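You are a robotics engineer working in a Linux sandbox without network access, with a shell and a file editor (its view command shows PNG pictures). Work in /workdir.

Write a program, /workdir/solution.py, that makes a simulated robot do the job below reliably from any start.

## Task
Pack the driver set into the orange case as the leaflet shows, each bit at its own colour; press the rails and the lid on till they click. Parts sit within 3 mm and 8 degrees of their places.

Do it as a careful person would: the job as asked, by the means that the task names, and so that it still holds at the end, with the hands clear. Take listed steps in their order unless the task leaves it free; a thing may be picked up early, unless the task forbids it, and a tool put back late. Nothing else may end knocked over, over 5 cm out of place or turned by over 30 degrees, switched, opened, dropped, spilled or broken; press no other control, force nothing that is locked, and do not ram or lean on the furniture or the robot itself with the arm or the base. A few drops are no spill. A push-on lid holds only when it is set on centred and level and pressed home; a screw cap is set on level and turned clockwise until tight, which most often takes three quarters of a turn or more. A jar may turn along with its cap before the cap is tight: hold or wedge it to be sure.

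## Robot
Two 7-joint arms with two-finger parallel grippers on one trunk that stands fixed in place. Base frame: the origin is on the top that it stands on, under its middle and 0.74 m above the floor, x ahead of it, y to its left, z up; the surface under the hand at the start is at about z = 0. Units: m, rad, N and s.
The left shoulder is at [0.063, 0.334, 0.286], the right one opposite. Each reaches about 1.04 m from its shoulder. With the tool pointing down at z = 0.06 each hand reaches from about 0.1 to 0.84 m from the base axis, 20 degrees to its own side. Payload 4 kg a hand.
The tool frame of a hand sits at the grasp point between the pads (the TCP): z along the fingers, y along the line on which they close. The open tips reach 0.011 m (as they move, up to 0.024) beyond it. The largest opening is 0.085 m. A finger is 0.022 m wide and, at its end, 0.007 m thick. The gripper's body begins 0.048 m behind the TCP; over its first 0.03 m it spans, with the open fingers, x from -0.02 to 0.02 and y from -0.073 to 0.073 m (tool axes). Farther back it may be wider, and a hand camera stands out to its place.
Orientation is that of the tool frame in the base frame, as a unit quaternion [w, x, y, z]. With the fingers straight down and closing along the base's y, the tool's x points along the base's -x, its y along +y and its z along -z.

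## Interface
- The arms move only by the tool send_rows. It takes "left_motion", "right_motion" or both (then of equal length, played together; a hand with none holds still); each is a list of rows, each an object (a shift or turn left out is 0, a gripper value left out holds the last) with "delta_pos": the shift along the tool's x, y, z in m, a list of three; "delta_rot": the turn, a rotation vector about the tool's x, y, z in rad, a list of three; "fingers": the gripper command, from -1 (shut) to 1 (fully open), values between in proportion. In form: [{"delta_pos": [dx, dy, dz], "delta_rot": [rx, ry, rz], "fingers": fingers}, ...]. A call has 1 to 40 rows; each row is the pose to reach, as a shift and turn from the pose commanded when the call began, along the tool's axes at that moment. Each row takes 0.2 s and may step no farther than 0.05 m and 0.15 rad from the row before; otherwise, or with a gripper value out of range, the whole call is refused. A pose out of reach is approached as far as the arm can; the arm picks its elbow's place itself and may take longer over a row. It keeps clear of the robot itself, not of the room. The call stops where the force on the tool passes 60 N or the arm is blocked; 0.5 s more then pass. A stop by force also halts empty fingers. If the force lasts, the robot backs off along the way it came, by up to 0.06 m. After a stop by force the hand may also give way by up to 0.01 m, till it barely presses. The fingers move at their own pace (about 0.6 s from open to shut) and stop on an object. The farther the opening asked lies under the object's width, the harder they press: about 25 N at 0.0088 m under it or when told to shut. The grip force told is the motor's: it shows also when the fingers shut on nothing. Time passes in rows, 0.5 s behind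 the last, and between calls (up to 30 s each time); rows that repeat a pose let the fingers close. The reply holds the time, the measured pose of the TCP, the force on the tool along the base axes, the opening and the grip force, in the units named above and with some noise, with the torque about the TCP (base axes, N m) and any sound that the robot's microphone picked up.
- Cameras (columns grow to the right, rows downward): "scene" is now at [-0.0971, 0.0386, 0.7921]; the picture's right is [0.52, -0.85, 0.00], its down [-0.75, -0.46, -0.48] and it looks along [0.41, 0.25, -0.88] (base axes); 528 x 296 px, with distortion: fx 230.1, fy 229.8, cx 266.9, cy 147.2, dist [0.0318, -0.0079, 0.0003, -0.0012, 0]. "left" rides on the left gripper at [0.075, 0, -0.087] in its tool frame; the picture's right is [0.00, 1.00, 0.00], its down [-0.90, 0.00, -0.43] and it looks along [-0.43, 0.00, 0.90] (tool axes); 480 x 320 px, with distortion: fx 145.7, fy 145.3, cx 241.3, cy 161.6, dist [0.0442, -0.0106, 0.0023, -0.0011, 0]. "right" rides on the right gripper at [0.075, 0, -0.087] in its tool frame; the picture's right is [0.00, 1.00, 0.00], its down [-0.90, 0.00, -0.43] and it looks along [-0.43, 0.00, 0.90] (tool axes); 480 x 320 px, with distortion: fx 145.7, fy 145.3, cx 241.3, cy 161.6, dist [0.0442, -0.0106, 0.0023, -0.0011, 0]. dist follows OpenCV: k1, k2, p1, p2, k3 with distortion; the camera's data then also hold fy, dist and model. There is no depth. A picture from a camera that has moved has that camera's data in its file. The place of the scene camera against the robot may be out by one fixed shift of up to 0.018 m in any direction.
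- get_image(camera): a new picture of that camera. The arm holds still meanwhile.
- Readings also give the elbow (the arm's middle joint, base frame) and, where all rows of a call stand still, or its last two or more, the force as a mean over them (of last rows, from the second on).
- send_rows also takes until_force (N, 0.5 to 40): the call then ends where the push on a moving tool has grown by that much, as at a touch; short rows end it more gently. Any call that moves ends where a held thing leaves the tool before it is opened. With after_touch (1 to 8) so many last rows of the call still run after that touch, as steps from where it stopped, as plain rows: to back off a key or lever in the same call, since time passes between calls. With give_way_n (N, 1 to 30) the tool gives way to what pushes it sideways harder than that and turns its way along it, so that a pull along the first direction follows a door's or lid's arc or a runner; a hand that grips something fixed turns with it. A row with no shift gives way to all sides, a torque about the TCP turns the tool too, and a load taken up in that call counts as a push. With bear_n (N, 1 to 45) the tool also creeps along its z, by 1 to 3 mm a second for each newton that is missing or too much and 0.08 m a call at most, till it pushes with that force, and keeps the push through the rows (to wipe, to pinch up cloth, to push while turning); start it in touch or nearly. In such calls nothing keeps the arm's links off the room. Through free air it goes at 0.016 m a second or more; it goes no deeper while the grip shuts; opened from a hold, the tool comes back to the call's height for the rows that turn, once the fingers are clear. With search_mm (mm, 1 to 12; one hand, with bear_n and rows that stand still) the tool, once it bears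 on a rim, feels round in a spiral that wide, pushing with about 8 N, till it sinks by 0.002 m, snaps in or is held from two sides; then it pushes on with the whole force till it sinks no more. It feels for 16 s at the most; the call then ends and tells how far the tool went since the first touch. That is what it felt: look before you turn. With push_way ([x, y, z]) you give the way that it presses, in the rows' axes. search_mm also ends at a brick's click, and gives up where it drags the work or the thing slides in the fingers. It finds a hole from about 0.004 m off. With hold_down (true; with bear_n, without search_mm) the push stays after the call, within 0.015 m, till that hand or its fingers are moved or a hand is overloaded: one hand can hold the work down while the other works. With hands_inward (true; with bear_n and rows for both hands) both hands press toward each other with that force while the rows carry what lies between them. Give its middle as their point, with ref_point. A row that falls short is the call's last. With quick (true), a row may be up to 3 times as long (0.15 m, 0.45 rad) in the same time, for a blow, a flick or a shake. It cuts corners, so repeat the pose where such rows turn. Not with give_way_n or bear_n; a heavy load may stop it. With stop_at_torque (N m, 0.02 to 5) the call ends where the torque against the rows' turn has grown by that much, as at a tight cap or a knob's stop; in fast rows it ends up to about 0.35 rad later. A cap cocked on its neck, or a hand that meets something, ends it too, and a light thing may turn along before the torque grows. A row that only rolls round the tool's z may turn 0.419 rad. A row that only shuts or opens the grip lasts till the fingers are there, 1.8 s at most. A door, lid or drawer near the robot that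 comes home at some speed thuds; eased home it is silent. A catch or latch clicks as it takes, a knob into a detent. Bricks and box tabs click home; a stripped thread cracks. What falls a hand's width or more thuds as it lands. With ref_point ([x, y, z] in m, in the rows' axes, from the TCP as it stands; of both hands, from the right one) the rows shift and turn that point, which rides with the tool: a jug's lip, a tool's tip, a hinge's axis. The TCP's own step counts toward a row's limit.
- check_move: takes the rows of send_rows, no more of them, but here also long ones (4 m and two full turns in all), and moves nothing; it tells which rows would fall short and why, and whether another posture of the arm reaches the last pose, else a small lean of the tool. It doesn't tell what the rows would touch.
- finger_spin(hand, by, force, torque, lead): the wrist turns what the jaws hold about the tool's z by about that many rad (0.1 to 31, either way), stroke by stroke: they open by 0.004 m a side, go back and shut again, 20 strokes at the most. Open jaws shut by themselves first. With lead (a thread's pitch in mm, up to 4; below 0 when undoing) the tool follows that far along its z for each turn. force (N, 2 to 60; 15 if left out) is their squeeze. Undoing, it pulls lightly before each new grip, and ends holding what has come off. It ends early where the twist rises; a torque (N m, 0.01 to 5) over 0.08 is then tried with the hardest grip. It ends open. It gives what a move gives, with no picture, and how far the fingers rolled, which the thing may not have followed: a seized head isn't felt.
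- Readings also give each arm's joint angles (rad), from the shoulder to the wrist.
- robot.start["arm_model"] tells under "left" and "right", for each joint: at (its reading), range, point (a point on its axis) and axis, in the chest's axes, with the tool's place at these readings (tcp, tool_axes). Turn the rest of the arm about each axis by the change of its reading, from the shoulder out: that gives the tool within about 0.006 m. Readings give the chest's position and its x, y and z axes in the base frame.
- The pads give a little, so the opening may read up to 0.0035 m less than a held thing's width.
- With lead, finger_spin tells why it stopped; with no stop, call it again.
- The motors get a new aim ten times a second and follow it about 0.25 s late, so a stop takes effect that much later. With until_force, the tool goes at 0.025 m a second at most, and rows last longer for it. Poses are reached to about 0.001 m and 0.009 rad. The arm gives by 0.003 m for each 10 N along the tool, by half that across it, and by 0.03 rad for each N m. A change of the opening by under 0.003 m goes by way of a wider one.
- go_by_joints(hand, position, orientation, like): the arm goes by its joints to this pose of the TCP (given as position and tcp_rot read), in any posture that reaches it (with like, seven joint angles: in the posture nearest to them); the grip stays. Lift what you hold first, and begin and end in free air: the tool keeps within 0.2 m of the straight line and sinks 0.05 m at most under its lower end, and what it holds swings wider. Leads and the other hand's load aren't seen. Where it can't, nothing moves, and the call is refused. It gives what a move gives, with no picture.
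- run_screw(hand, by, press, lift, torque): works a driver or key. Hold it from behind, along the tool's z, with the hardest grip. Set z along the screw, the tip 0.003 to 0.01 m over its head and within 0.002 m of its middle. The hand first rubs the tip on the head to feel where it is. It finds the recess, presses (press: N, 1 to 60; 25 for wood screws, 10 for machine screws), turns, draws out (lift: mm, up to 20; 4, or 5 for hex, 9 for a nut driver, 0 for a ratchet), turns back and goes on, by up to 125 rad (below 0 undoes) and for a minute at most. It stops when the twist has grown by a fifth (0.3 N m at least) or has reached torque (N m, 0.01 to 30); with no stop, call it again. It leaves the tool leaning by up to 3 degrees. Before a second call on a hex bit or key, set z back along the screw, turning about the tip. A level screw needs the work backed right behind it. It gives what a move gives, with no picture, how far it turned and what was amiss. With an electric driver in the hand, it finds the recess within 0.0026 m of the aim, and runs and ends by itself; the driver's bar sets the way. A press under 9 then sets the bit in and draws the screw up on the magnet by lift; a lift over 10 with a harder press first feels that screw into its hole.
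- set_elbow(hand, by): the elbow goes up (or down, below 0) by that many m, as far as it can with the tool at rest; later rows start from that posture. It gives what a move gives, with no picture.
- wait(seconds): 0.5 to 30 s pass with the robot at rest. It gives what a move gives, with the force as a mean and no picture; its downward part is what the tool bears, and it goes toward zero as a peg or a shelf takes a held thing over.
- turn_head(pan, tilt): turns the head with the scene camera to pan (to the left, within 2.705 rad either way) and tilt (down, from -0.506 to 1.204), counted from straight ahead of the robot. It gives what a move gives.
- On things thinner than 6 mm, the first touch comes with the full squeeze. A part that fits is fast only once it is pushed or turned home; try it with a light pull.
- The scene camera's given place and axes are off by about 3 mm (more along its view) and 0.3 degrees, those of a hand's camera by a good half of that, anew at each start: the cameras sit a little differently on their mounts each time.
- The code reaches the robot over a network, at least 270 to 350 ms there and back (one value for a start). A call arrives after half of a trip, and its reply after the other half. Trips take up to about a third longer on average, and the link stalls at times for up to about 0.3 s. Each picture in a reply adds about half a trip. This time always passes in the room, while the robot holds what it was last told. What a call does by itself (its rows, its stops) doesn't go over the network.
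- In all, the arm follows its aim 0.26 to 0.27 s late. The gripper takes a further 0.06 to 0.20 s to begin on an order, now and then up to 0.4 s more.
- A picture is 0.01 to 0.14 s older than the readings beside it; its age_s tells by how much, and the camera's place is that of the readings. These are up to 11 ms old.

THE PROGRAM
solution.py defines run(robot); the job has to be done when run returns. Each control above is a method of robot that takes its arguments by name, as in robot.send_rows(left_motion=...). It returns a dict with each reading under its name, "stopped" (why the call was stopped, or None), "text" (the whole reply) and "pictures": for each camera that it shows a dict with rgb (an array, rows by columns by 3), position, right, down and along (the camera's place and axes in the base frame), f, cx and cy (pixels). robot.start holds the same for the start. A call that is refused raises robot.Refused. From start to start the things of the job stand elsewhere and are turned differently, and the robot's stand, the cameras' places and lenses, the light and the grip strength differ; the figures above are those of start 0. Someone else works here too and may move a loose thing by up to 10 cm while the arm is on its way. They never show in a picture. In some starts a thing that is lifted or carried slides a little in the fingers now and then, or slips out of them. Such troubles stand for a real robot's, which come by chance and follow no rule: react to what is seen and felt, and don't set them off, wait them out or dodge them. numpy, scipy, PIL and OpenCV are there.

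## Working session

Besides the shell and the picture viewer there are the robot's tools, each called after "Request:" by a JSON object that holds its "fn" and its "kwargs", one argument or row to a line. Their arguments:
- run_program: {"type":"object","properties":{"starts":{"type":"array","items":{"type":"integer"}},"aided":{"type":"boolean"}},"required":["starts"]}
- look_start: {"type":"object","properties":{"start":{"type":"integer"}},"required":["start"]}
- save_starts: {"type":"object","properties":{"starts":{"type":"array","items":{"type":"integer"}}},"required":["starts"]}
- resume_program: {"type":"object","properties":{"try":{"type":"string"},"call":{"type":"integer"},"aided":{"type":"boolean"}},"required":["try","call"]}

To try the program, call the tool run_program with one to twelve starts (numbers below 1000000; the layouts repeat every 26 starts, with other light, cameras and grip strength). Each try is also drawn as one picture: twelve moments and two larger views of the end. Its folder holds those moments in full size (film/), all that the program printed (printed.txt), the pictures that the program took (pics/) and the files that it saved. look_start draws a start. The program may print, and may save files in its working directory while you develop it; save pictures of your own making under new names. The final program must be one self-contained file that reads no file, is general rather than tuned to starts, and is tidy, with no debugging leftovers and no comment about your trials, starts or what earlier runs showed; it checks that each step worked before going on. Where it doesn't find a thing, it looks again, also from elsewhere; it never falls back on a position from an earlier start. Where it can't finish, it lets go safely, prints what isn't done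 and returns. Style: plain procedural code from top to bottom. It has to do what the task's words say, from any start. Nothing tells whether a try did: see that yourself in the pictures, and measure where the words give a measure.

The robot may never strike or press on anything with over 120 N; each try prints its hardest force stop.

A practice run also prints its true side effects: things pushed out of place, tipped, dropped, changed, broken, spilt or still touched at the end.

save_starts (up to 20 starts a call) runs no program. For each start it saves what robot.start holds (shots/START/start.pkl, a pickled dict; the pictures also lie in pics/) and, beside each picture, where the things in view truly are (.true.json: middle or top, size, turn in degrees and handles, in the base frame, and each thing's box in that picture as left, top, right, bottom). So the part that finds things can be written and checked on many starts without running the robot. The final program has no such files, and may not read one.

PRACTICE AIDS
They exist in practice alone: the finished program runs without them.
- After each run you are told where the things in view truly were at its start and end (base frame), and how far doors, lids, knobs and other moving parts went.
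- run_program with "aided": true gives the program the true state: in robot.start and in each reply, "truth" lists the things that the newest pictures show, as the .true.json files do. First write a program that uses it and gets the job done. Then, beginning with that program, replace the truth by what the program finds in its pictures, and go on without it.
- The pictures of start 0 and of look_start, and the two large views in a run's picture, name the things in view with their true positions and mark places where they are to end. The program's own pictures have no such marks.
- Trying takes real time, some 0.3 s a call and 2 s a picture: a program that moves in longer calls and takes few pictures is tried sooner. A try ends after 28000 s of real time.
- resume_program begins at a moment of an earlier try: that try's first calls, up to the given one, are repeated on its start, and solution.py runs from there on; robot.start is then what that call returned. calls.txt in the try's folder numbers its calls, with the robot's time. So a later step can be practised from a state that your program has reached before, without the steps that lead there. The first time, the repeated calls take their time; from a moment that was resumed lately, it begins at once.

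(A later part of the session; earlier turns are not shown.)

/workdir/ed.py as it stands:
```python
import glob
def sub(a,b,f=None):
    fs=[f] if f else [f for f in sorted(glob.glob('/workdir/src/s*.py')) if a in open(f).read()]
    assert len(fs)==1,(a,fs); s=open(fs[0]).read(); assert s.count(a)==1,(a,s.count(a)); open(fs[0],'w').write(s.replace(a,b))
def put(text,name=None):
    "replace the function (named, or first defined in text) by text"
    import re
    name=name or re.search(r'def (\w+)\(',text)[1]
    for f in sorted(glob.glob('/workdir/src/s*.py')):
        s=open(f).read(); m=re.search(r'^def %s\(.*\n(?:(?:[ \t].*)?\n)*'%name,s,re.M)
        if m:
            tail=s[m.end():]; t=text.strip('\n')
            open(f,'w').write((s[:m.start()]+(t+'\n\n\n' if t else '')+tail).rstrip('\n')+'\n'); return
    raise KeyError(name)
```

View /workdir/tmp/a.png

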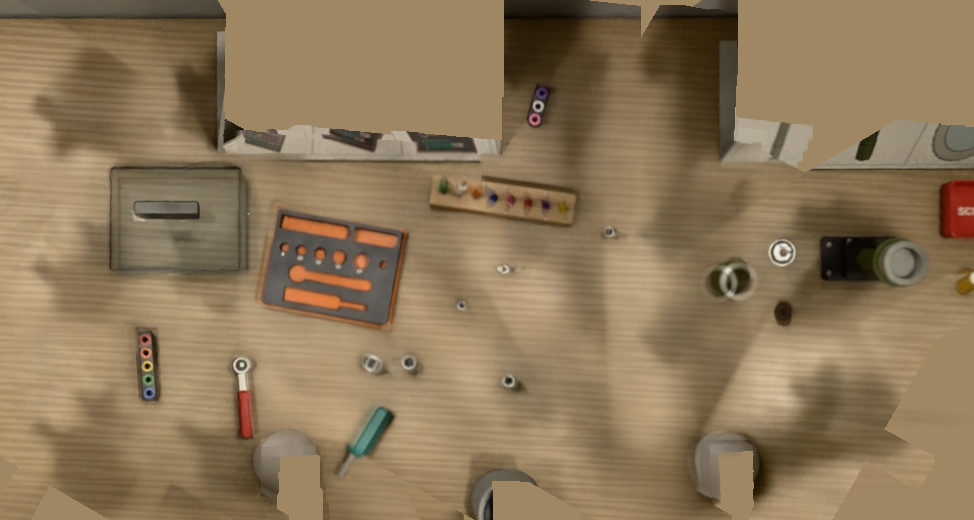

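```bash
cd /workdir && wc -l src/*.py harness.py dev.py ed.py && cat src/s1_shapes.py src/s2_vision.py
```

```text
  110 src/s1_shapes.py
  280 src/s2_vision.py
  280 src/s3_motion.py
  290 src/s4_find.py
  113 src/s5_plan.py
  187 src/s6_job.py
   60 harness.py
   49 dev.py
   14 ed.py
 1383 total
"""Pack the driver set into the orange case and press the lid on."""
import functools
import itertools

import cv2
import numpy as np
from scipy.ndimage import percentile_filter
from scipy.optimize import least_squares, linear_sum_assignment
from scipy.spatial.transform import Rotation

# ---------------------------------------------------------------- the things
# A pose is (x, y, z of the foot, yaw). Shapes are given in mm, all else in m.

WOOD, FOAM, BLACK = (160, 135, 100), (78, 77, 73), (35, 33, 32)
ORANGE, SHADE, STEEL = (205, 115, 58), (30, 14, 6), (160, 158, 150)
MIRRORED = (130, 110, 82)  # steel that mirrors the bench
BIT_COLOURS = {
    "red": (160, 58, 45), "orange": (190, 105, 45), "yellow": (190, 160, 45),
    "green": (62, 115, 55), "blue": (55, 80, 135), "purple": (105, 65, 125),
    "white": (200, 195, 180), "pink": (195, 115, 130),
}
# socket: (width across the flats of its hole, outer diameter)
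SOCKETS = {"socket 8": (8, 13), "socket 10": (10, 15), "socket 12": (12, 17.5),
           "socket 14": (14, 20), "socket 17": (17, 23)}
# rail: (length, its colours from the square end to the round one)
RAILS = {"long rail": (104, ("red", "orange", "yellow", "green", "blue")),
         "short rail": (64, ("purple", "white", "pink"))}
# In the leaflet's order: part -> (what takes it, x, y, z of its foot there, depth of the pocket)
PLACES = {
    "long rail": ("case", -36.5, 54, 10, 10), "short rail": ("case", 56, 54, 10, 10),
    "ratchet": ("case", 0, -19, 14, 6), "driver": ("case", -1, -52, 14, 6),
    "socket 8": ("case", -76, 16, 10, 10), "socket 10": ("case", -50, 16, 10, 10),
    "socket 12": ("case", -22, 16, 10, 10), "socket 14": ("case", 8, 16, 10, 10),
    "socket 17": ("case", 41, 16, 10, 10), "extension": ("case", 74, 16, 10, 10),
    "red": ("long rail", -40, 0, 10, 12), "orange": ("long rail", -20, 0, 10, 12),
    "yellow": ("long rail", 0, 0, 10, 12), "green": ("long rail", 20, 0, 10, 12),
    "blue": ("long rail", 40, 0, 10, 12), "purple": ("short rail", -20, 0, 10, 12),
    "white": ("short rail", 0, 0, 10, 12), "pink": ("short rail", 20, 0, 10, 12),
    "lid": ("case", 0, 0, 10, 10),
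}


def oblong(x0, x1, width, y=0):
    return np.array([(x0, y - width / 2), (x1, y - width / 2), (x1, y + width / 2), (x0, y + width / 2)])


def disc(x, diameter, y=0, sides=24):
    turn = np.arange(sides) * 2 * np.pi / sides
    return np.c_[x + diameter / 2 * np.cos(turn), y + diameter / 2 * np.sin(turn)]


def tongue(x0, x1, width, y=0):
    """An oblong whose end at x1 is bevelled."""
    return np.r_[oblong(x0, x1 - 0.25 * width, width, y), oblong(x0, x1, 0.45 * width, y)]


def prism(outline, *levels):
    return np.vstack([np.c_[outline, np.full(len(outline), z)] for z in levels]) / 1000


def rod(x0, x1, diameter, z, sides=16):
    return prism(disc(0, diameter, z, sides), x0, x1)[:, [2, 0, 1]]


def corners_of(solids):
    return np.vstack([solid[1] for solid in solids])


def build_shapes():
    """Each thing as convex solids in painting order: (colour, corners[, a rim it is seen through])."""
    pockets = [(tongue(-89, 16.5, 21.5, 54), 10), (tongue(23.5, 89, 21.5, 54), 10), (disc(74, 12.5, 16), 10),
               (disc(-50, 27, -19), 14), (np.r_[oblong(-45, -40, 13.5, -19), tongue(50, 63.5, 17, -19)], 14),
               (oblong(-65, 21, 21.5, -52), 14), (oblong(0, 62, 9.5, -52), 14)]
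    pockets += [(disc(PLACES[name][1], outer + 1.5, 16), 10) for name, (_, outer) in SOCKETS.items()]
    shapes = {"case": [((150, 70, 20), prism(oblong(-98, 98, 150), 0, 10)),
                       (ORANGE, prism(oblong(-98, 98, 150), 10)),
                       (BLACK, prism(oblong(-94.5, 94.5, 143), 10, 20)),
                       (FOAM, prism(oblong(-94.5, 94.5, 143), 20))]}
    shapes["case"] += [(SHADE, prism(outline, 20)) for outline, _ in pockets]
    shapes["case"] += [(ORANGE, prism(outline, floor), prism(outline, 20)) for outline, floor in pockets]
    for name, (length, colours) in RAILS.items():
        body = tongue(-length / 2, length / 2, 20)
        shapes[name] = [(BLACK, prism(body, 0, 22)), ((58, 55, 50), prism(body, 22))]
        for colour in colours:
            shapes[name] += [(BIT_COLOURS[colour], prism(disc(PLACES[colour][1], 16.5), 22)),
                             (BLACK, prism(disc(PLACES[colour][1], 8.5), 22))]
    shapes["ratchet"] = [(STEEL, prism(oblong(-45, -9, 10.5), 10)), (STEEL, prism(disc(-50, 24.5), 13)),
                         ((175, 58, 46), prism(np.r_[oblong(-9, 0, 13.5), tongue(50, 62.5, 16)], 0, 13)),
                         (FOAM, prism(disc(-50, 17), 14)), (STEEL, prism(oblong(-53.3, -46.7, 6.6), 23))]
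    shapes["driver"] = [(STEEL, rod(20, 62, 8, 11)),
                        ((45, 100, 90), np.r_[rod(-59, 17, 25, 11, 6), rod(-62, 20, 18, 11, 6)])]
    for name, (flats, outer) in SOCKETS.items():
        shapes[name] = [(MIRRORED, prism(disc(0, outer), 0, 27)), (STEEL, prism(disc(0, outer), 27)),
                        ((50, 46, 40), prism(disc(0, 1.06 * flats), 27))]
    shapes["extension"] = [(WOOD, prism(disc(0, 13), 0, 30)), (STEEL, prism(disc(0, 13), 30)),
                           (STEEL, prism(disc(0, 7.5), 30, 54))]
    for name, colour in BIT_COLOURS.items():
        shapes[name] = [(MIRRORED, prism(disc(0, 7), 0, 11)), (colour, prism(disc(0, 12), 11, 31)),
                        (MIRRORED, prism(disc(0, 6), 31, 50))]
    shapes["block"] = [(WOOD, prism(oblong(-108, 108, 44), 0, 18))]
    shapes["lid"] = [((118, 110, 85), prism(oblong(-98, 98, 150), 0, 68)), ((55, 50, 38), prism(oblong(-98, 98, 150), 0)),
                     ((110, 99, 72), prism(oblong(-95, 95, 144), 0)), ((50, 48, 46), prism(oblong(-36, 36, 14), 68, 91))]
    return shapes


SHAPES = build_shapes()
LEAFLET_LEAN = 0.61
BENCH = np.array([(-0.02, -0.7), (0.76, 0.76)])  # corners of the part of the bench within reach
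SURVEYED = np.array([(0.15, -0.45), (0.57, 0.65)])  # corners of the camera's places that show all of it
TALLEST = 0.145  # height to keep above where the bench has not been seen yet

# ---------------------------------------------------------------- geometry


def wrap(angle):
    return (angle + np.pi) % (2 * np.pi) - np.pi


def about_z(yaw):
    c, s = np.cos(yaw), np.sin(yaw)
    return np.array([[c, -s, 0], [s, c, 0], [0, 0, 1]])


def to_world(pose, points):
    return np.asarray(points) @ about_z(pose[3]).T + pose[:3]


def to_local(pose, points):
    return (np.asarray(points) - pose[:3]) @ about_z(pose[3])


def raster(low, high, level, cell):
    """Points of a level plane between two corners; columns run along x and rows along y."""
    x, y = np.meshgrid(np.arange(low[0], high[0], cell), np.arange(low[1], high[1], cell))
    return np.dstack([x, y, np.full_like(x, level)])


# ---------------------------------------------------------------- pictures


def features(rgb):
    """Lightness, red against green and yellow against blue; each is zero on lit wood."""
    red, green, blue = np.moveaxis(np.float32(rgb) / np.float32(WOOD), -1, 0)
    root = np.sqrt((red + 2 * green + blue) / 4 + 0.1)
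    return np.stack([root - np.float32(1.1 ** 0.5), (red - green) / root, ((red + green) / 2 - blue) / root], -1)


def make_view(picture, camera):
    """A picture with its camera's data, its colours balanced on the bench's wood."""
    rgb = np.float32(picture["rgb"]) + 2
    red, blue = np.log(rgb[..., 0] / rgb[..., 1]), np.log(rgb[..., 2] / rgb[..., 1])
    warm = (rgb[..., 1] > 60) & (rgb[..., 0] < 250) & (red - blue > 0.15) & (red < 0.4)
    counts, reds, blues = np.histogram2d(red[warm], blue[warm], 50, [[-0.1, 0.4], [-0.6, 0]])
    i, j = np.unravel_index(cv2.GaussianBlur(counts, (0, 0), 2).argmax(), counts.shape)
    wood = warm & (abs(red - reds[i] - 0.005) < 0.04) & (abs(blue - blues[j] - 0.006) < 0.08)
    if wood.any():
        rgb *= np.float32(WOOD) / np.median(rgb[wood], 0)
    return {"camera": camera, "rgb": rgb, "eye": np.array(picture["position"], float),
            "axes": np.array([picture["right"], picture["down"], picture["along"]], float),
            "focal": np.array([picture["f"], picture.get("fy", picture["f"])]),
            "centre": np.array([picture["cx"], picture["cy"]]), "dist": picture.get("dist", np.zeros(5))}


def remount(view, mount):
    """The view with its camera shifted (mount[:3]) and turned (mount[3:]) along its own axes."""
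    turn = Rotation.from_rotvec(mount[3:]).as_matrix()
    return {**view, "eye": view["eye"] + mount[:3] @ view["axes"], "axes": turn.T @ view["axes"]}


def project(view, points):
    """Pixels of points, and whether the picture shows them."""
    ahead = (points - view["eye"]) @ view["axes"].T
    depth = np.maximum(ahead[..., 2], 1e-3)
    x, y = np.clip(ahead[..., 0] / depth, -1.8, 1.8), np.clip(ahead[..., 1] / depth, -1.3, 1.3)
    k1, k2, p1, p2, k3 = view["dist"]
    r = x * x + y * y
    gain = 1 + r * (k1 + r * (k2 + r * k3))
    pixels = np.stack([x * gain + 2 * p1 * x * y + p2 * (r + 2 * x * x),
                       y * gain + p1 * (r + 2 * y * y) + 2 * p2 * x * y], -1) * view["focal"] + view["centre"]
    rows, columns = view["rgb"].shape[:2]
    shown = ((pixels > 1) & (pixels < (columns - 2, rows - 2))).all(-1)
    if "range" in view:
        shown &= depth < view["range"][np.int32((y + 1.31) * 50), np.int32((x + 1.81) * 50)]
    return np.float32(pixels), shown


def sample(view, points):
    pixels, shown = project(view, points)
    return np.maximum(cv2.remap(view["rgb"], pixels, None, cv2.INTER_CUBIC), 0), shown


def cast(points, eye, level):
    """Where points appear on a level plane when seen from the eye."""
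    return (eye + (points - eye) * ((level - eye[2]) / (points[:, 2] - eye[2]))[:, None])[:, :2]


def paint(solids, eye, plane, ground=WOOD):
    """How solids look from the eye, drawn on a raster of their own frame."""
    cell = plane[0, 1, 0] - plane[0, 0, 0]
    canvas = np.full((3 * plane.shape[0], 3 * plane.shape[1], 3), ground, np.uint8)
    for colour, *corners in solids:
        hulls = [cv2.convexHull(np.float32((cast(c, eye, plane[0, 0, 2]) - plane[0, 0, :2]) * 3 / cell + 1))
                 for c in corners]
        hull = hulls[0] if len(hulls) == 1 else cv2.intersectConvexConvex(*hulls)[1]
        if hull is not None and np.isfinite(hull).all():
            cv2.fillPoly(canvas, [np.int32(np.round(hull))], colour)
    return cv2.resize(np.float32(canvas), plane.shape[1::-1], interpolation=cv2.INTER_AREA)


def match_edges(view, solids, pose, reach, ground=WOOD):
    """Slide the painted thing's edges across the picture's, up to `reach` pixels to each side.

    Gives for each edge point its place and normal, the ray along which it was found and how alike it looked.
    """
    eye = to_local(pose, view["eye"])
    corners = corners_of(solids)
    level = corners[:, 2].mean()
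    cell = np.linalg.norm(eye - (0, 0, level)) / view["focal"][0] / 3
    outline = cast(corners, eye, level)
    half, slide = 6, int(3 * reach)
    plane = raster(outline.min(0) - 12 * cell, outline.max(0) + 12 * cell, level, cell)
    drawing = paint(solids, eye, plane, ground)
    rows, columns = np.nonzero(cv2.Canny(np.uint8(drawing), 30, 60))
    rows, columns = rows[::1 + len(rows) // 900], columns[::1 + len(rows) // 900]
    sharp = cv2.GaussianBlur(drawing, (0, 0), 1.2)
    gx, gy = (cv2.Sobel(sharp, -1, *order)[rows, columns] for order in ((1, 0), (0, 1)))
    angle = np.arctan2(2 * (gx * gy).sum(1), (gx * gx - gy * gy).sum(1)) / 2
    normals = np.c_[np.cos(angle), np.sin(angle), 0 * angle]
    points = plane[rows, columns]
    lines = points[:, None] + normals[:, None] * cell * np.arange(-half - slide, half + slide + 1)[:, None]
    cells = np.float32((lines[:, slide:-slide, :2] - plane[0, 0, :2]) / cell)
    expected = np.diff(features(cv2.remap(cv2.GaussianBlur(drawing, (0, 0), 1.8), cells, None, cv2.INTER_LINEAR)), axis=1)
    colours, shown = sample(view, to_world(pose, lines))
    seen = np.lib.stride_tricks.sliding_window_view(np.diff(features(colours), axis=1), 2 * half, axis=1)
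    power = (expected ** 2).sum((1, 2))[:, None] + 1e-9
    alike = np.einsum("nkc,nsck->ns", expected, seen) / np.sqrt(power * ((seen ** 2).sum((2, 3)) + 0.1 * power))
    shifts = np.arange(-slide, slide + 1)
    best = (alike * (1 - 0.3 * (shifts / slide) ** 2))[:, 1:-1].argmax(1) + 1
    before, peak, after = (alike[np.arange(len(best)), best + k] for k in (-1, 0, 1))
    shift = shifts[best] + np.clip((after - before) / np.maximum(4 * peak - 2 * before - 2 * after, 1e-6), -1, 1)
    rays = (to_world(pose, points + normals * cell * shift[:, None]) - view["eye"]) @ view["axes"].T
    keep = shown.all(1)
    return {"points": points[keep], "normals": normals[keep], "rays": rays[keep], "pixel": 3 * cell,
            "weights": np.clip(2 * peak[keep] - 0.8, 0, 1), "alike": alike[keep, slide], "share": keep.mean()}


def edge_errors(view, edges, pose):
    """Weighted distances, in pixels, of matched edges from where the pose puts them."""
    eye = to_local(pose, view["eye"])
    rays = edges["rays"] @ view["axes"] @ about_z(pose[3])
    found = eye + rays * ((edges["points"][:, 2] - eye[2]) / rays[:, 2])[:, None]
    return edges["weights"] * ((found - edges["points"]) * edges["normals"]).sum(1) / edges["pixel"]


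def fit(views, solids, pose, free=(0, 1, 3), ground=WOOD, reaches=(4, 2, 1)):
    """Refine the free entries of a pose on the views; also tell how well the thing matches there (up to 1)."""
    pose = np.array(pose, float)
    steps = np.diag([0.001, 0.001, 0.001, 0.02])[list(free)]
    for reach in reaches:
        matches = [match_edges(view, solids, pose, reach, ground) for view in views]

        def errors(change):
            return np.concatenate([edge_errors(view, edges, pose + change @ steps)
                                   for view, edges in zip(views, matches)] + [0.1 * change])

        pose = pose + least_squares(errors, np.zeros(len(free)), loss="soft_l1", f_scale=0.3, ftol=1e-4).x @ steps
    alike = np.concatenate([edges["alike"] for edges in matches])
    return pose, alike.mean() if max(edges["share"] for edges in matches) > 0.2 else 0.0


def fit_mount(views, solids, pose):
    """The error of a hand camera's mount that makes its views of one thing agree."""
    steps = np.array([0.001, 0.001, 0.0005, 0.02] + [0.002] * 3 + [0.003] * 3)
    values = np.r_[pose, np.zeros(6)]
    prior = np.array([0, 0, 10, 0, 1, 1, 1, 1, 1, 1])
    for reach in (5, 2, 1):
        matches = [match_edges(remount(view, values[4:]), solids, values[:4], reach) for view in views]

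        def errors(scaled):
            trial = scaled * steps
            return np.concatenate([edge_errors(remount(view, trial[4:]), edges, trial[:4])
                                   for view, edges in zip(views, matches)] + [prior * scaled])

        values = least_squares(errors, values / steps, loss="soft_l1", f_scale=0.3).x * steps
    return values[4:], values[:4]


def mosaic(views, plane):
    """The plane's colours, each taken from the views that see it most steeply, and where any does."""
    total, weights = np.float32(WOOD) * 1e-6, 1e-6
    for view in views:
        colours, shown = sample(view, plane)
        offset = view["eye"] - plane
        steep = offset[..., 2] / np.linalg.norm(offset, axis=-1)
        weight = cv2.blur(np.float32(cv2.erode(np.uint8(shown), np.ones((9, 9)))), (9, 9)) * steep ** 16
        total, weights = total + colours * weight[..., None], weights + weight[..., None]
    return np.float32(total / weights), weights[..., 0] > 1e-4


def detail(rgb, width):
    values = features(rgb)
    return values - cv2.GaussianBlur(values, (0, 0), width)


def likeness_map(views, solids, plane, yaws, ground=WOOD):
    """How much each place of the plane looks like the thing from above, and at which of the yaws."""
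    cell = plane[0, 1, 0] - plane[0, 0, 0]
    eye = np.array([0, 0, np.median([view["eye"][2] for view in views])])
    size = np.linalg.norm(cast(corners_of(solids), eye, plane[0, 0, 2]), axis=1).max()
    half = int(size / cell) + 5
    patch = raster([-half * cell] * 2, [(half + 0.5) * cell] * 2, plane[0, 0, 2], cell)
    colours, known = mosaic(views, plane)
    image = cv2.copyMakeBorder(detail(colours, 4), *[half] * 4, cv2.BORDER_CONSTANT)
    energy = (image ** 2).sum(-1)
    maps = []
    for yaw in yaws:
        turned = [(colour, *[c @ about_z(yaw).T for c in corners]) for colour, *corners in solids]
        template = detail(cv2.GaussianBlur(paint(turned, eye, patch, ground), (0, 0), 0.8), 4)
        power = (template ** 2).sum(-1)
        support = cv2.dilate(np.float32(power > 0.004 * power.max()), np.ones((3, 3)))
        maps.append(cv2.matchTemplate(image, template, cv2.TM_CCORR) / np.sqrt(
            power.sum() * (cv2.matchTemplate(energy, support, cv2.TM_CCORR) + 0.2 * power.sum())))
    return np.max(maps, 0) * known, np.array(yaws)[np.argmax(maps, 0)]


def oddity_map(views, plane, levels):
    """How surely something small stands at each place: at these levels it differs from its surroundings in all views."""
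    total, weights = 0, 0.15
    for view in views:
        rgb = np.uint8(np.clip(0.8 * cv2.GaussianBlur(view["rgb"], (0, 0), 0.8), 0, 255))
        odd = np.linalg.norm((features(rgb) - features(cv2.medianBlur(rgb, 19))) * (0.5, 1, 1), axis=-1)
        odd = np.float32(cv2.GaussianBlur(odd, (0, 0), 0.8))
        values, shown = zip(*[sample({**view, "rgb": odd}, plane + level * UP) for level in levels])
        weight = np.all(shown, 0) * (view["eye"][2] / np.linalg.norm(view["eye"] - plane, axis=-1)) ** 5
        total, weights = total + weight * np.log(np.mean(values, 0) / 0.01 + 0.3), weights + weight
    values = cv2.GaussianBlur(np.float32(total / weights), (0, 0), 1)
    ring = cv2.circle(np.zeros((21, 21), np.uint8), (10, 10), 10, 1)
    return values - percentile_filter(values, 85, footprint=ring) / 2


def border_contrast(views, poses, inside, outside, channel):
    """For each pose, how much brighter one colour channel is at the inside points than at the outside ones."""
    turns = np.array([about_z(yaw) for yaw in poses[:, 3]])
    total, count = 0, 0.2 * len(inside)
    for view in views:
        (bright, shown), (dim, also) = (sample(view, poses[:, None, :3] + points @ turns.transpose(0, 2, 1))
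                                        for points in (inside, outside))
        step = np.log((bright[..., channel] + 10) / (dim[..., channel] + 10))
        total = total + (np.clip(step, -0.1, 0.25) * (shown & also)).sum(1)
        count = count + (shown & also).sum(1)
    return total / count / 0.25


def pose_grid(xs, ys, yaws):
    return np.array(list(itertools.product(xs, ys, [0], yaws)))


def leaflet_contrast(views, poses, width):
    """How well a leaning white sheet shows at each pose: the middle of its front edge, x pointing to its back."""
    def border(inset):
        along, up = np.linspace(-0.2, 0.2, 14), np.linspace(0.02, 0.3, 10)
        spots = [(y, inset) for y in along] + [(y, 0.32 - inset) for y in along]
        spots += [(side * (0.21 - inset), s) for s in up for side in (-1, 1)]
        return np.array([(s * np.sin(LEAFLET_LEAN), y, s * np.cos(LEAFLET_LEAN)) for y, s in spots])

    return border_contrast(views, poses, border(width), border(-width), 2)


def refine_leaflet(views, pose):
    for width in (0.012, 0.004, 0.004):
        near = pose + width * pose_grid(*[np.linspace(-5, 5, 15)] * 2, np.linspace(-10, 10, 9))
        pose = near[leaflet_contrast(views, near, width).argmax()]
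    return pose


def find_leaflets(views):
    poses = pose_grid(np.arange(0.3, 0.8, 0.015), np.arange(-1, 1, 0.015), np.linspace(-0.24, 0.24, 7))
    scores = leaflet_contrast(views, poses, 0.015)
    leaflets = []
    while scores.max() > 0.45:
        leaflets.append(refine_leaflet(views, poses[scores.argmax()]))
        scores[abs(poses[:, 1] - leaflets[-1][1]) < 0.4] = 0
    return leaflets


def find_wall(views, nearest):
    """Pose of the foot of the wall behind the bench, no nearer than given."""
    line = np.c_[np.zeros(60), np.linspace(-0.9, 0.9, 60), np.zeros(60)]
    poses = pose_grid(np.arange(nearest, nearest + 0.2, 0.004), [0], np.linspace(-0.2, 0.2, 41))
    return poses[border_contrast(views, poses, line - (0.008, 0, 0), line + (0.008, 0, 0), 0).argmax()]
```

```bash
cd /workdir && cat src/s3_motion.py
```

```text
# ---------------------------------------------------------------- the arms and the room

SHOULDERS = {"left": np.array([0.06, 0.33, 0.286]), "right": np.array([0.06, -0.33, 0.286])}
UPPER_ARM, FOREARM, WRIST_TO_TCP = 0.4208, 0.3143, 0.3095
TCP_TO_TIP = 0.024
CAMERA_IN_TOOL = np.array([0.075, 0, -0.087])
CAMERA_AXES = np.array([(0, 1, 0), (-0.9026, 0, -0.4305), (-0.4305, 0, 0.9026)])  # right, down, along
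UP = np.array([0, 0, 1.0])

# What is known during a run: the robot, its last readings, the poses of the things, and so on.
known = {}


def tool_axes(yaw, pitch=0.0):
    """Fingers down, the hand's camera looking along yaw; pitch swings the fingertips that way."""
    c, s = np.cos(pitch), np.sin(pitch)
    return about_z(yaw) @ np.array([[-c, 0, s], [0, 1, 0], [-s, 0, -c]])


def joints_for(hand, position, axes):
    """The joint angles of the elbow-up posture at a tool pose, or None if it is out of reach."""
    wrist = position - WRIST_TO_TCP * axes[:, 2] - SHOULDERS[hand]
    span = np.linalg.norm(wrist)
    if not 0.25 < span < 0.728 or np.hypot(*wrist[:2]) < 0.12:
        return None
    azimuth = np.arctan2(wrist[1], wrist[0])
    elbow = np.arccos((span ** 2 - UPPER_ARM ** 2 - FOREARM ** 2) / (2 * UPPER_ARM * FOREARM))
    shoulder = np.arccos(wrist[2] / span) - np.arctan2(FOREARM * np.sin(elbow), UPPER_ARM + FOREARM * np.cos(elbow))
    c, s = np.cos(shoulder + elbow), np.sin(shoulder + elbow)
    rest = np.array([[c, 0, -s], [0, 1, 0], [s, 0, c]]) @ about_z(-azimuth) @ axes * (-1, -1, 1)
    side = np.sign(SHOULDERS[hand][1])
    joints = np.array([-side * azimuth, shoulder, 0, elbow, side * np.arctan2(rest[1, 2], rest[0, 2]),
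                       np.arccos(np.clip(rest[2, 2], -1, 1)), side * np.arctan2(rest[2, 1], -rest[2, 0])])
    return joints if (abs(joints) < (2.3, 2.1, 1, 2.52, 2.0, 2.0, 2.92)).all() else None


def arm_at(hand, joints):
    """The tool's position and axes, and the places of the seven joints, at these joint angles."""
    model = known["robot"].start["arm_model"][hand]
    turn, shift, places = np.eye(3), np.array(known["readings"]["chest position"]), []
    for axis, point, angle in zip(np.array(model["axis"]), np.array(model["point"]), joints - model["at"]):
        places.append(turn @ point + shift)
        step = cv2.Rodrigues(axis * angle)[0]
        shift, turn = shift + turn @ (point - step @ point), turn @ step
    return turn @ model["tcp"] + shift, turn @ np.transpose(model["tool_axes"]), np.array(places)


def hand_balls(opening):
    """The hand as balls (x, y, z, radius) in the tool frame."""
    pad = opening / 2
    side = np.array([(0.0075, pad + 0.0035, 0.0205, 0.0035), (-0.0075, pad + 0.0035, 0.0205, 0.0035),
                     (0.005, pad + 0.006, 0.008, 0.006), (-0.005, pad + 0.006, 0.008, 0.006),
                     (0, pad + 0.011, -0.012, 0.015), (0, 0.6 * pad + 0.028, -0.035, 0.018),
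                     (0, 0.2 * pad + 0.046, -0.06, 0.021), (0, 0.02, -0.07, 0.023), (0.06, 0.026, -0.152, 0.028)])
    middle = [(0, 0, -0.115, 0.045), (-0.035, 0, -0.1, 0.023), (0.08, 0, -0.1, 0.024), (0.05, 0, -0.11, 0.025),
              (0, 0, -0.18, 0.048), (0, 0, -0.24, 0.048), (0, 0, -0.31, 0.055)]
    return np.vstack([side, side * (1, -1, 1, 1), middle])


def box_around(pose, corners):
    """A box as (centre, axes, half sizes, rounding) round corners given in the pose's frame."""
    low, high = corners.min(0), corners.max(0)
    return to_world(pose, (low + high) / 2), about_z(pose[3]), (high - low) / 2, 0.0


def robot_boxes():
    """The arms' columns and the camera mast."""
    boxes = [((0, 0, 0.01), np.eye(3), (0.03, 0.03, 0), 0.025), ((-0.01, 0, 0.07), np.eye(3), (0.06, 0.02, 0.05), 0.012),
             ((-0.07, 0, 0.45), np.eye(3), (0.05, 0, 0.35), 0.03)]
    for x, y, z in SHOULDERS.values():
        boxes += [((x, y, z / 2), np.eye(3), (0, 0, z / 2), 0.05), ((x, y, z), np.eye(3), (0, 0, 0.05), 0.072)]
    return boxes


def room_boxes(leaflets, wall):
    boxes = [box_around(wall, np.array([(0, -2, -1), (1, 2, 2)]))]
    for pose in leaflets:
        lean = about_z(pose[3]) @ Rotation.from_euler("y", LEAFLET_LEAN).as_matrix()
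        boxes += [(pose[:3] + lean @ (0.08, 0, 0.16), lean, (0.08, 0.21, 0.162), 0.004)]
    return boxes


def thing_boxes(*but):
    """Boxes round the things of the job, except the named ones."""
    boxes = []
    for name, pose in known["poses"].items():
        if name not in but:
            pieces = [[solid] for solid in shape_of(name)] if name in ("lid", "extension") else [shape_of(name)]
            boxes += [box_around(pose, corners_of(piece)) for piece in pieces]
    return boxes


def stacked(boxes):
    return [np.array(column, float) for column in zip(*boxes)]


def obstacles(*but):
    return stacked(known["fixed"] + known["clutter"] + thing_boxes(*but))


def distances(boxes, points):
    """How far each point is from the nearest box."""
    centres, axes, halves, roundings = boxes
    out = abs(np.einsum("pbi,bij->pbj", points[:, None] - centres, axes)) - halves
    return (np.linalg.norm(np.maximum(out, 0), axis=2) + np.minimum(out.max(2), 0) - roundings).min(1)


def clearance(boxes, position, axes, balls):
    """The least room round the hand; the fingers themselves may come right down to the bench."""
    centres = position + balls[:, :3] @ axes.T
    over_bench = (centres[:, 2] - balls[:, 3])[balls[:, 3] > 0.016]
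    return min((distances(boxes, centres) - balls[:, 3]).min(), over_bench.min())


# ---------------------------------------------------------------- moving


def note(reply):
    """Keep the readings, and count the catches that have clicked home and not sprung open again."""
    known["readings"].update(reply)
    for line in reply["text"].splitlines():
        if line.startswith("heard"):
            known["clicks"] += line.count("snap") - line.count("pop")
    return reply


def reading(hand, what):
    return np.array(known["readings"][f"{hand}_{what}"], float)


def tool_pose(hand):
    return reading(hand, "position"), Rotation.from_quat(np.roll(reading(hand, "tcp_rot"), -1)).as_matrix()


def glide(hand, position=None, axes=None, opening=None, step=0.02, hold=0, **options):
    """Move the tool along a straight line, set the fingers' opening, and stay for `hold` more rows."""
    start, frame = known["aims"][hand]
    position, axes = start if position is None else position, frame if axes is None else axes
    way, turn = position - start, Rotation.from_matrix(frame.T @ axes).as_rotvec()
    count = min(40, 1 + int(max(np.linalg.norm(way) / step, np.linalg.norm(turn) / 0.1)))
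    shares = np.minimum(np.arange(1, count + hold + 1) / count, 1)
    rows = [{"delta_pos": list(way @ frame * share), "delta_rot": list(turn * share)} for share in shares]
    if opening is not None:
        rows[0]["fingers"] = float(np.clip(opening / 0.0425 - 1, -1, 1))
    stopped = note(known["robot"].send_rows(**{f"{hand}_motion": rows}, **options))["stopped"]
    if stopped and "row's line" not in stopped:
        position, axes = tool_pose(hand)
    elif stopped:
        position = start + way * ((reading(hand, "position") - start) @ way) / (way @ way + 1e-12)
    elif "bear_n" in options:
        position = reading(hand, "position")
    known["aims"][hand] = position, axes
    return not stopped


def swing(hand, position, axes):
    """One move by the joints; tells whether the tool got there."""
    robot = known["robot"]
    try:
        reply = note(robot.go_by_joints(hand=hand, position=list(position), like=list(joints_for(hand, position, axes)),
                                        orientation=list(np.roll(Rotation.from_matrix(axes).as_quat(), 1))))
    except robot.Refused:
        return False
    known["aims"][hand] = tool_pose(hand) if reply["stopped"] else (position, axes)
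    return not reply["stopped"]


def swing_is_clear(hand, start, end, boxes, balls, ends):
    """Whether hand and forearm keep their distance between two postures; near the ends of the way less will do."""
    for share in np.linspace(0, 1, 4 + int(abs(end - start)[:6].max() / 0.03 + abs(end - start)[6] / 0.15))[1:]:
        position, axes, places = arm_at(hand, start + share * (end - start))
        wanted = min(0.02, *[room - 0.004 + 0.1 * np.linalg.norm(position - point) for point, room in ends])
        forearm = distances(boxes, np.linspace(places[3], places[5], 6)).min() - 0.055
        if min(forearm, clearance(boxes, position, axes, balls)) < wanted:
            return False
    return True


def raised(hand, position, axes, by):
    """A tool pose higher up, drawn toward the shoulder where the arm would not reach it."""
    wrist = position + by * UP - WRIST_TO_TCP * axes[:, 2] - SHOULDERS[hand]
    spare = 1 - np.sqrt(max(0.72 ** 2 - wrist[2] ** 2, 0)) / np.hypot(*wrist[:2])
    return position + by * UP - max(spare, 0) * wrist * (1, 1, 0), axes


def park(hand):
    side = np.sign(SHOULDERS[hand][1])
    position = np.array([0.06, 0.68 * side, 0.32])
    return np.linalg.norm(reading(hand, "position") - position) < 0.02 or route(hand, position, tool_axes(-side * np.pi / 2))


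def route(hand, position, axes):
    """Take the hand, and what it holds, to a pose by the lowest way that has room."""
    boxes = obstacles(known["held"])
    balls = np.vstack([hand_balls(reading(hand, "gripper_width")), known["load"]])
    here, start = tool_pose(hand), reading(hand, "joint angles")
    ends = [(end[0], clearance(boxes, *end, balls)) for end in (here, (position, axes))]
    ways = [[]]
    for by in (0.04, 0.08, 0.14, 0.22, 0.3):
        first, last = raised(hand, *here, by), raised(hand, position, axes, by)
        ways += [[first], [last], [first, last]]
        for yaw in (2.0, np.pi, -2.0):
            middle = SHOULDERS[hand] * (1, 0.6, 0) + (0.26, 0, 0.14 + by), tool_axes(yaw)
            ways += [[middle], [first, middle, last]]
    for way in ways:
        stops = way + [(position, axes)]
        postures = [start] + [joints_for(hand, *stop) for stop in stops]
        if all(posture is not None for posture in postures) and all(
                swing_is_clear(hand, a, b, boxes, balls, ends) for a, b in zip(postures, postures[1:])):
            return all(swing(hand, *stop) for stop in stops)
    return False


def travel(hand, position, axes):
    """Like route, after the other arm has got out of the way."""
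    known["hand"] = hand
    return park("left" if hand == "right" else "right") and route(hand, position, axes)


def effort(hand, joints):
    """A small cost for changing hands and for turning the joints far."""
    return 0.4 * (hand != known["hand"]) + 0.05 * abs(joints - reading(hand, "joint angles")).max()


# ---------------------------------------------------------------- looking


def clear_range(view, gap):
    """How deep a hand camera sees in each direction, past its fingers and up to the fixed things."""
    rays = raster((-1.8, -1.3), (1.81, 1.31), 1, 0.02)
    x, y = abs(rays[..., 0]), rays[..., 1]
    depth = np.where((y < 0.06 + 0.5 * np.maximum(x - 0.6, 0)) | ((y < 0.3) & (x < (gap / 2 - 0.003) / 0.135)), 9.0, 0)
    for centre, axes, half, rounding in known["fixed"]:
        start, way = (view["eye"] - centre) @ axes, rays @ view["axes"] @ axes + 1e-12
        faces = [(side * np.add(half, 0.9 * rounding) - start) / way for side in (-1, 1)]
        enters, leaves = np.minimum(*faces).max(-1), np.maximum(*faces).min(-1)
        depth = np.where((0 < enters) & (enters < leaves), np.minimum(depth, enters + 0.025), depth)
    return depth


def snap(camera):
    """A new view. A hand camera's reported place is first brought in line with the hand's own readings."""
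    picture = known["robot"].get_image(camera=camera)["pictures"][camera]
    view = make_view(picture, camera)
    if camera == "scene":
        return view
    position, axes = tool_pose(camera)
    known["biases"][camera].append(np.r_[position + axes @ CAMERA_IN_TOOL - view["eye"],
                                         Rotation.from_matrix(axes @ CAMERA_AXES.T @ view["axes"]).as_rotvec()])
    bias = np.median(known["biases"][camera], 0)
    view.update(eye=view["eye"] + bias[:3], axes=Rotation.from_rotvec(bias[3:]).apply(view["axes"]))
    view["range"] = clear_range(view, 0 if known["held"] else reading(camera, "gripper_width"))
    return remount(view, known["mounts"][camera])


def look_at(point, distance, hand=None, yaw=None, slant=0.08):
    """A hand camera's view of a point from as steeply above as there is room for; hand and yaw are wishes."""
    boxes, screens = obstacles(known["held"]), stacked(known["fixed"] + thing_boxes(known["held"]))
    options = []
    for arm, turn, pitch, tip, aside in itertools.product(
            [known["hand"]] if known["held"] else SHOULDERS, np.arange(-5, 7) * np.pi / 6,
            (0, -0.3, 0.3, -0.6, 0.6), (slant, 0.3), (0, -0.3, 0.3)):
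        axes = tool_axes(turn + (yaw or 0), pitch)
        sight = axes @ (-tip, aside, 1) / np.linalg.norm((tip, aside, 1))
        position = point - distance * sight - axes @ CAMERA_IN_TOOL
        position = position - sight * max(0.105 - position[2], 0) / -sight[2]
        joints = joints_for(arm, position, axes)
        if joints is not None:
            cost = 2.5 * np.arccos(-sight[2]) + 2 * abs(pitch) + effort(arm, joints)
            cost += (hand not in (None, arm)) * 3 + (yaw is not None) * 0.9 * abs(turn)
            options.append((cost, arm, position, axes, sight))
    for _, arm, position, axes, sight in sorted(options, key=lambda option: option[0]):
        balls = np.vstack([hand_balls(reading(arm, "gripper_width")), known["load"]])
        line_of_sight = point - np.linspace(0.08, distance, 8)[:, None] * sight
        if clearance(boxes, position, axes, balls) > 0.015 and distances(screens, line_of_sight).min() > 0.01:
            if travel(arm, position, axes):
                return snap(arm)
    return None
```

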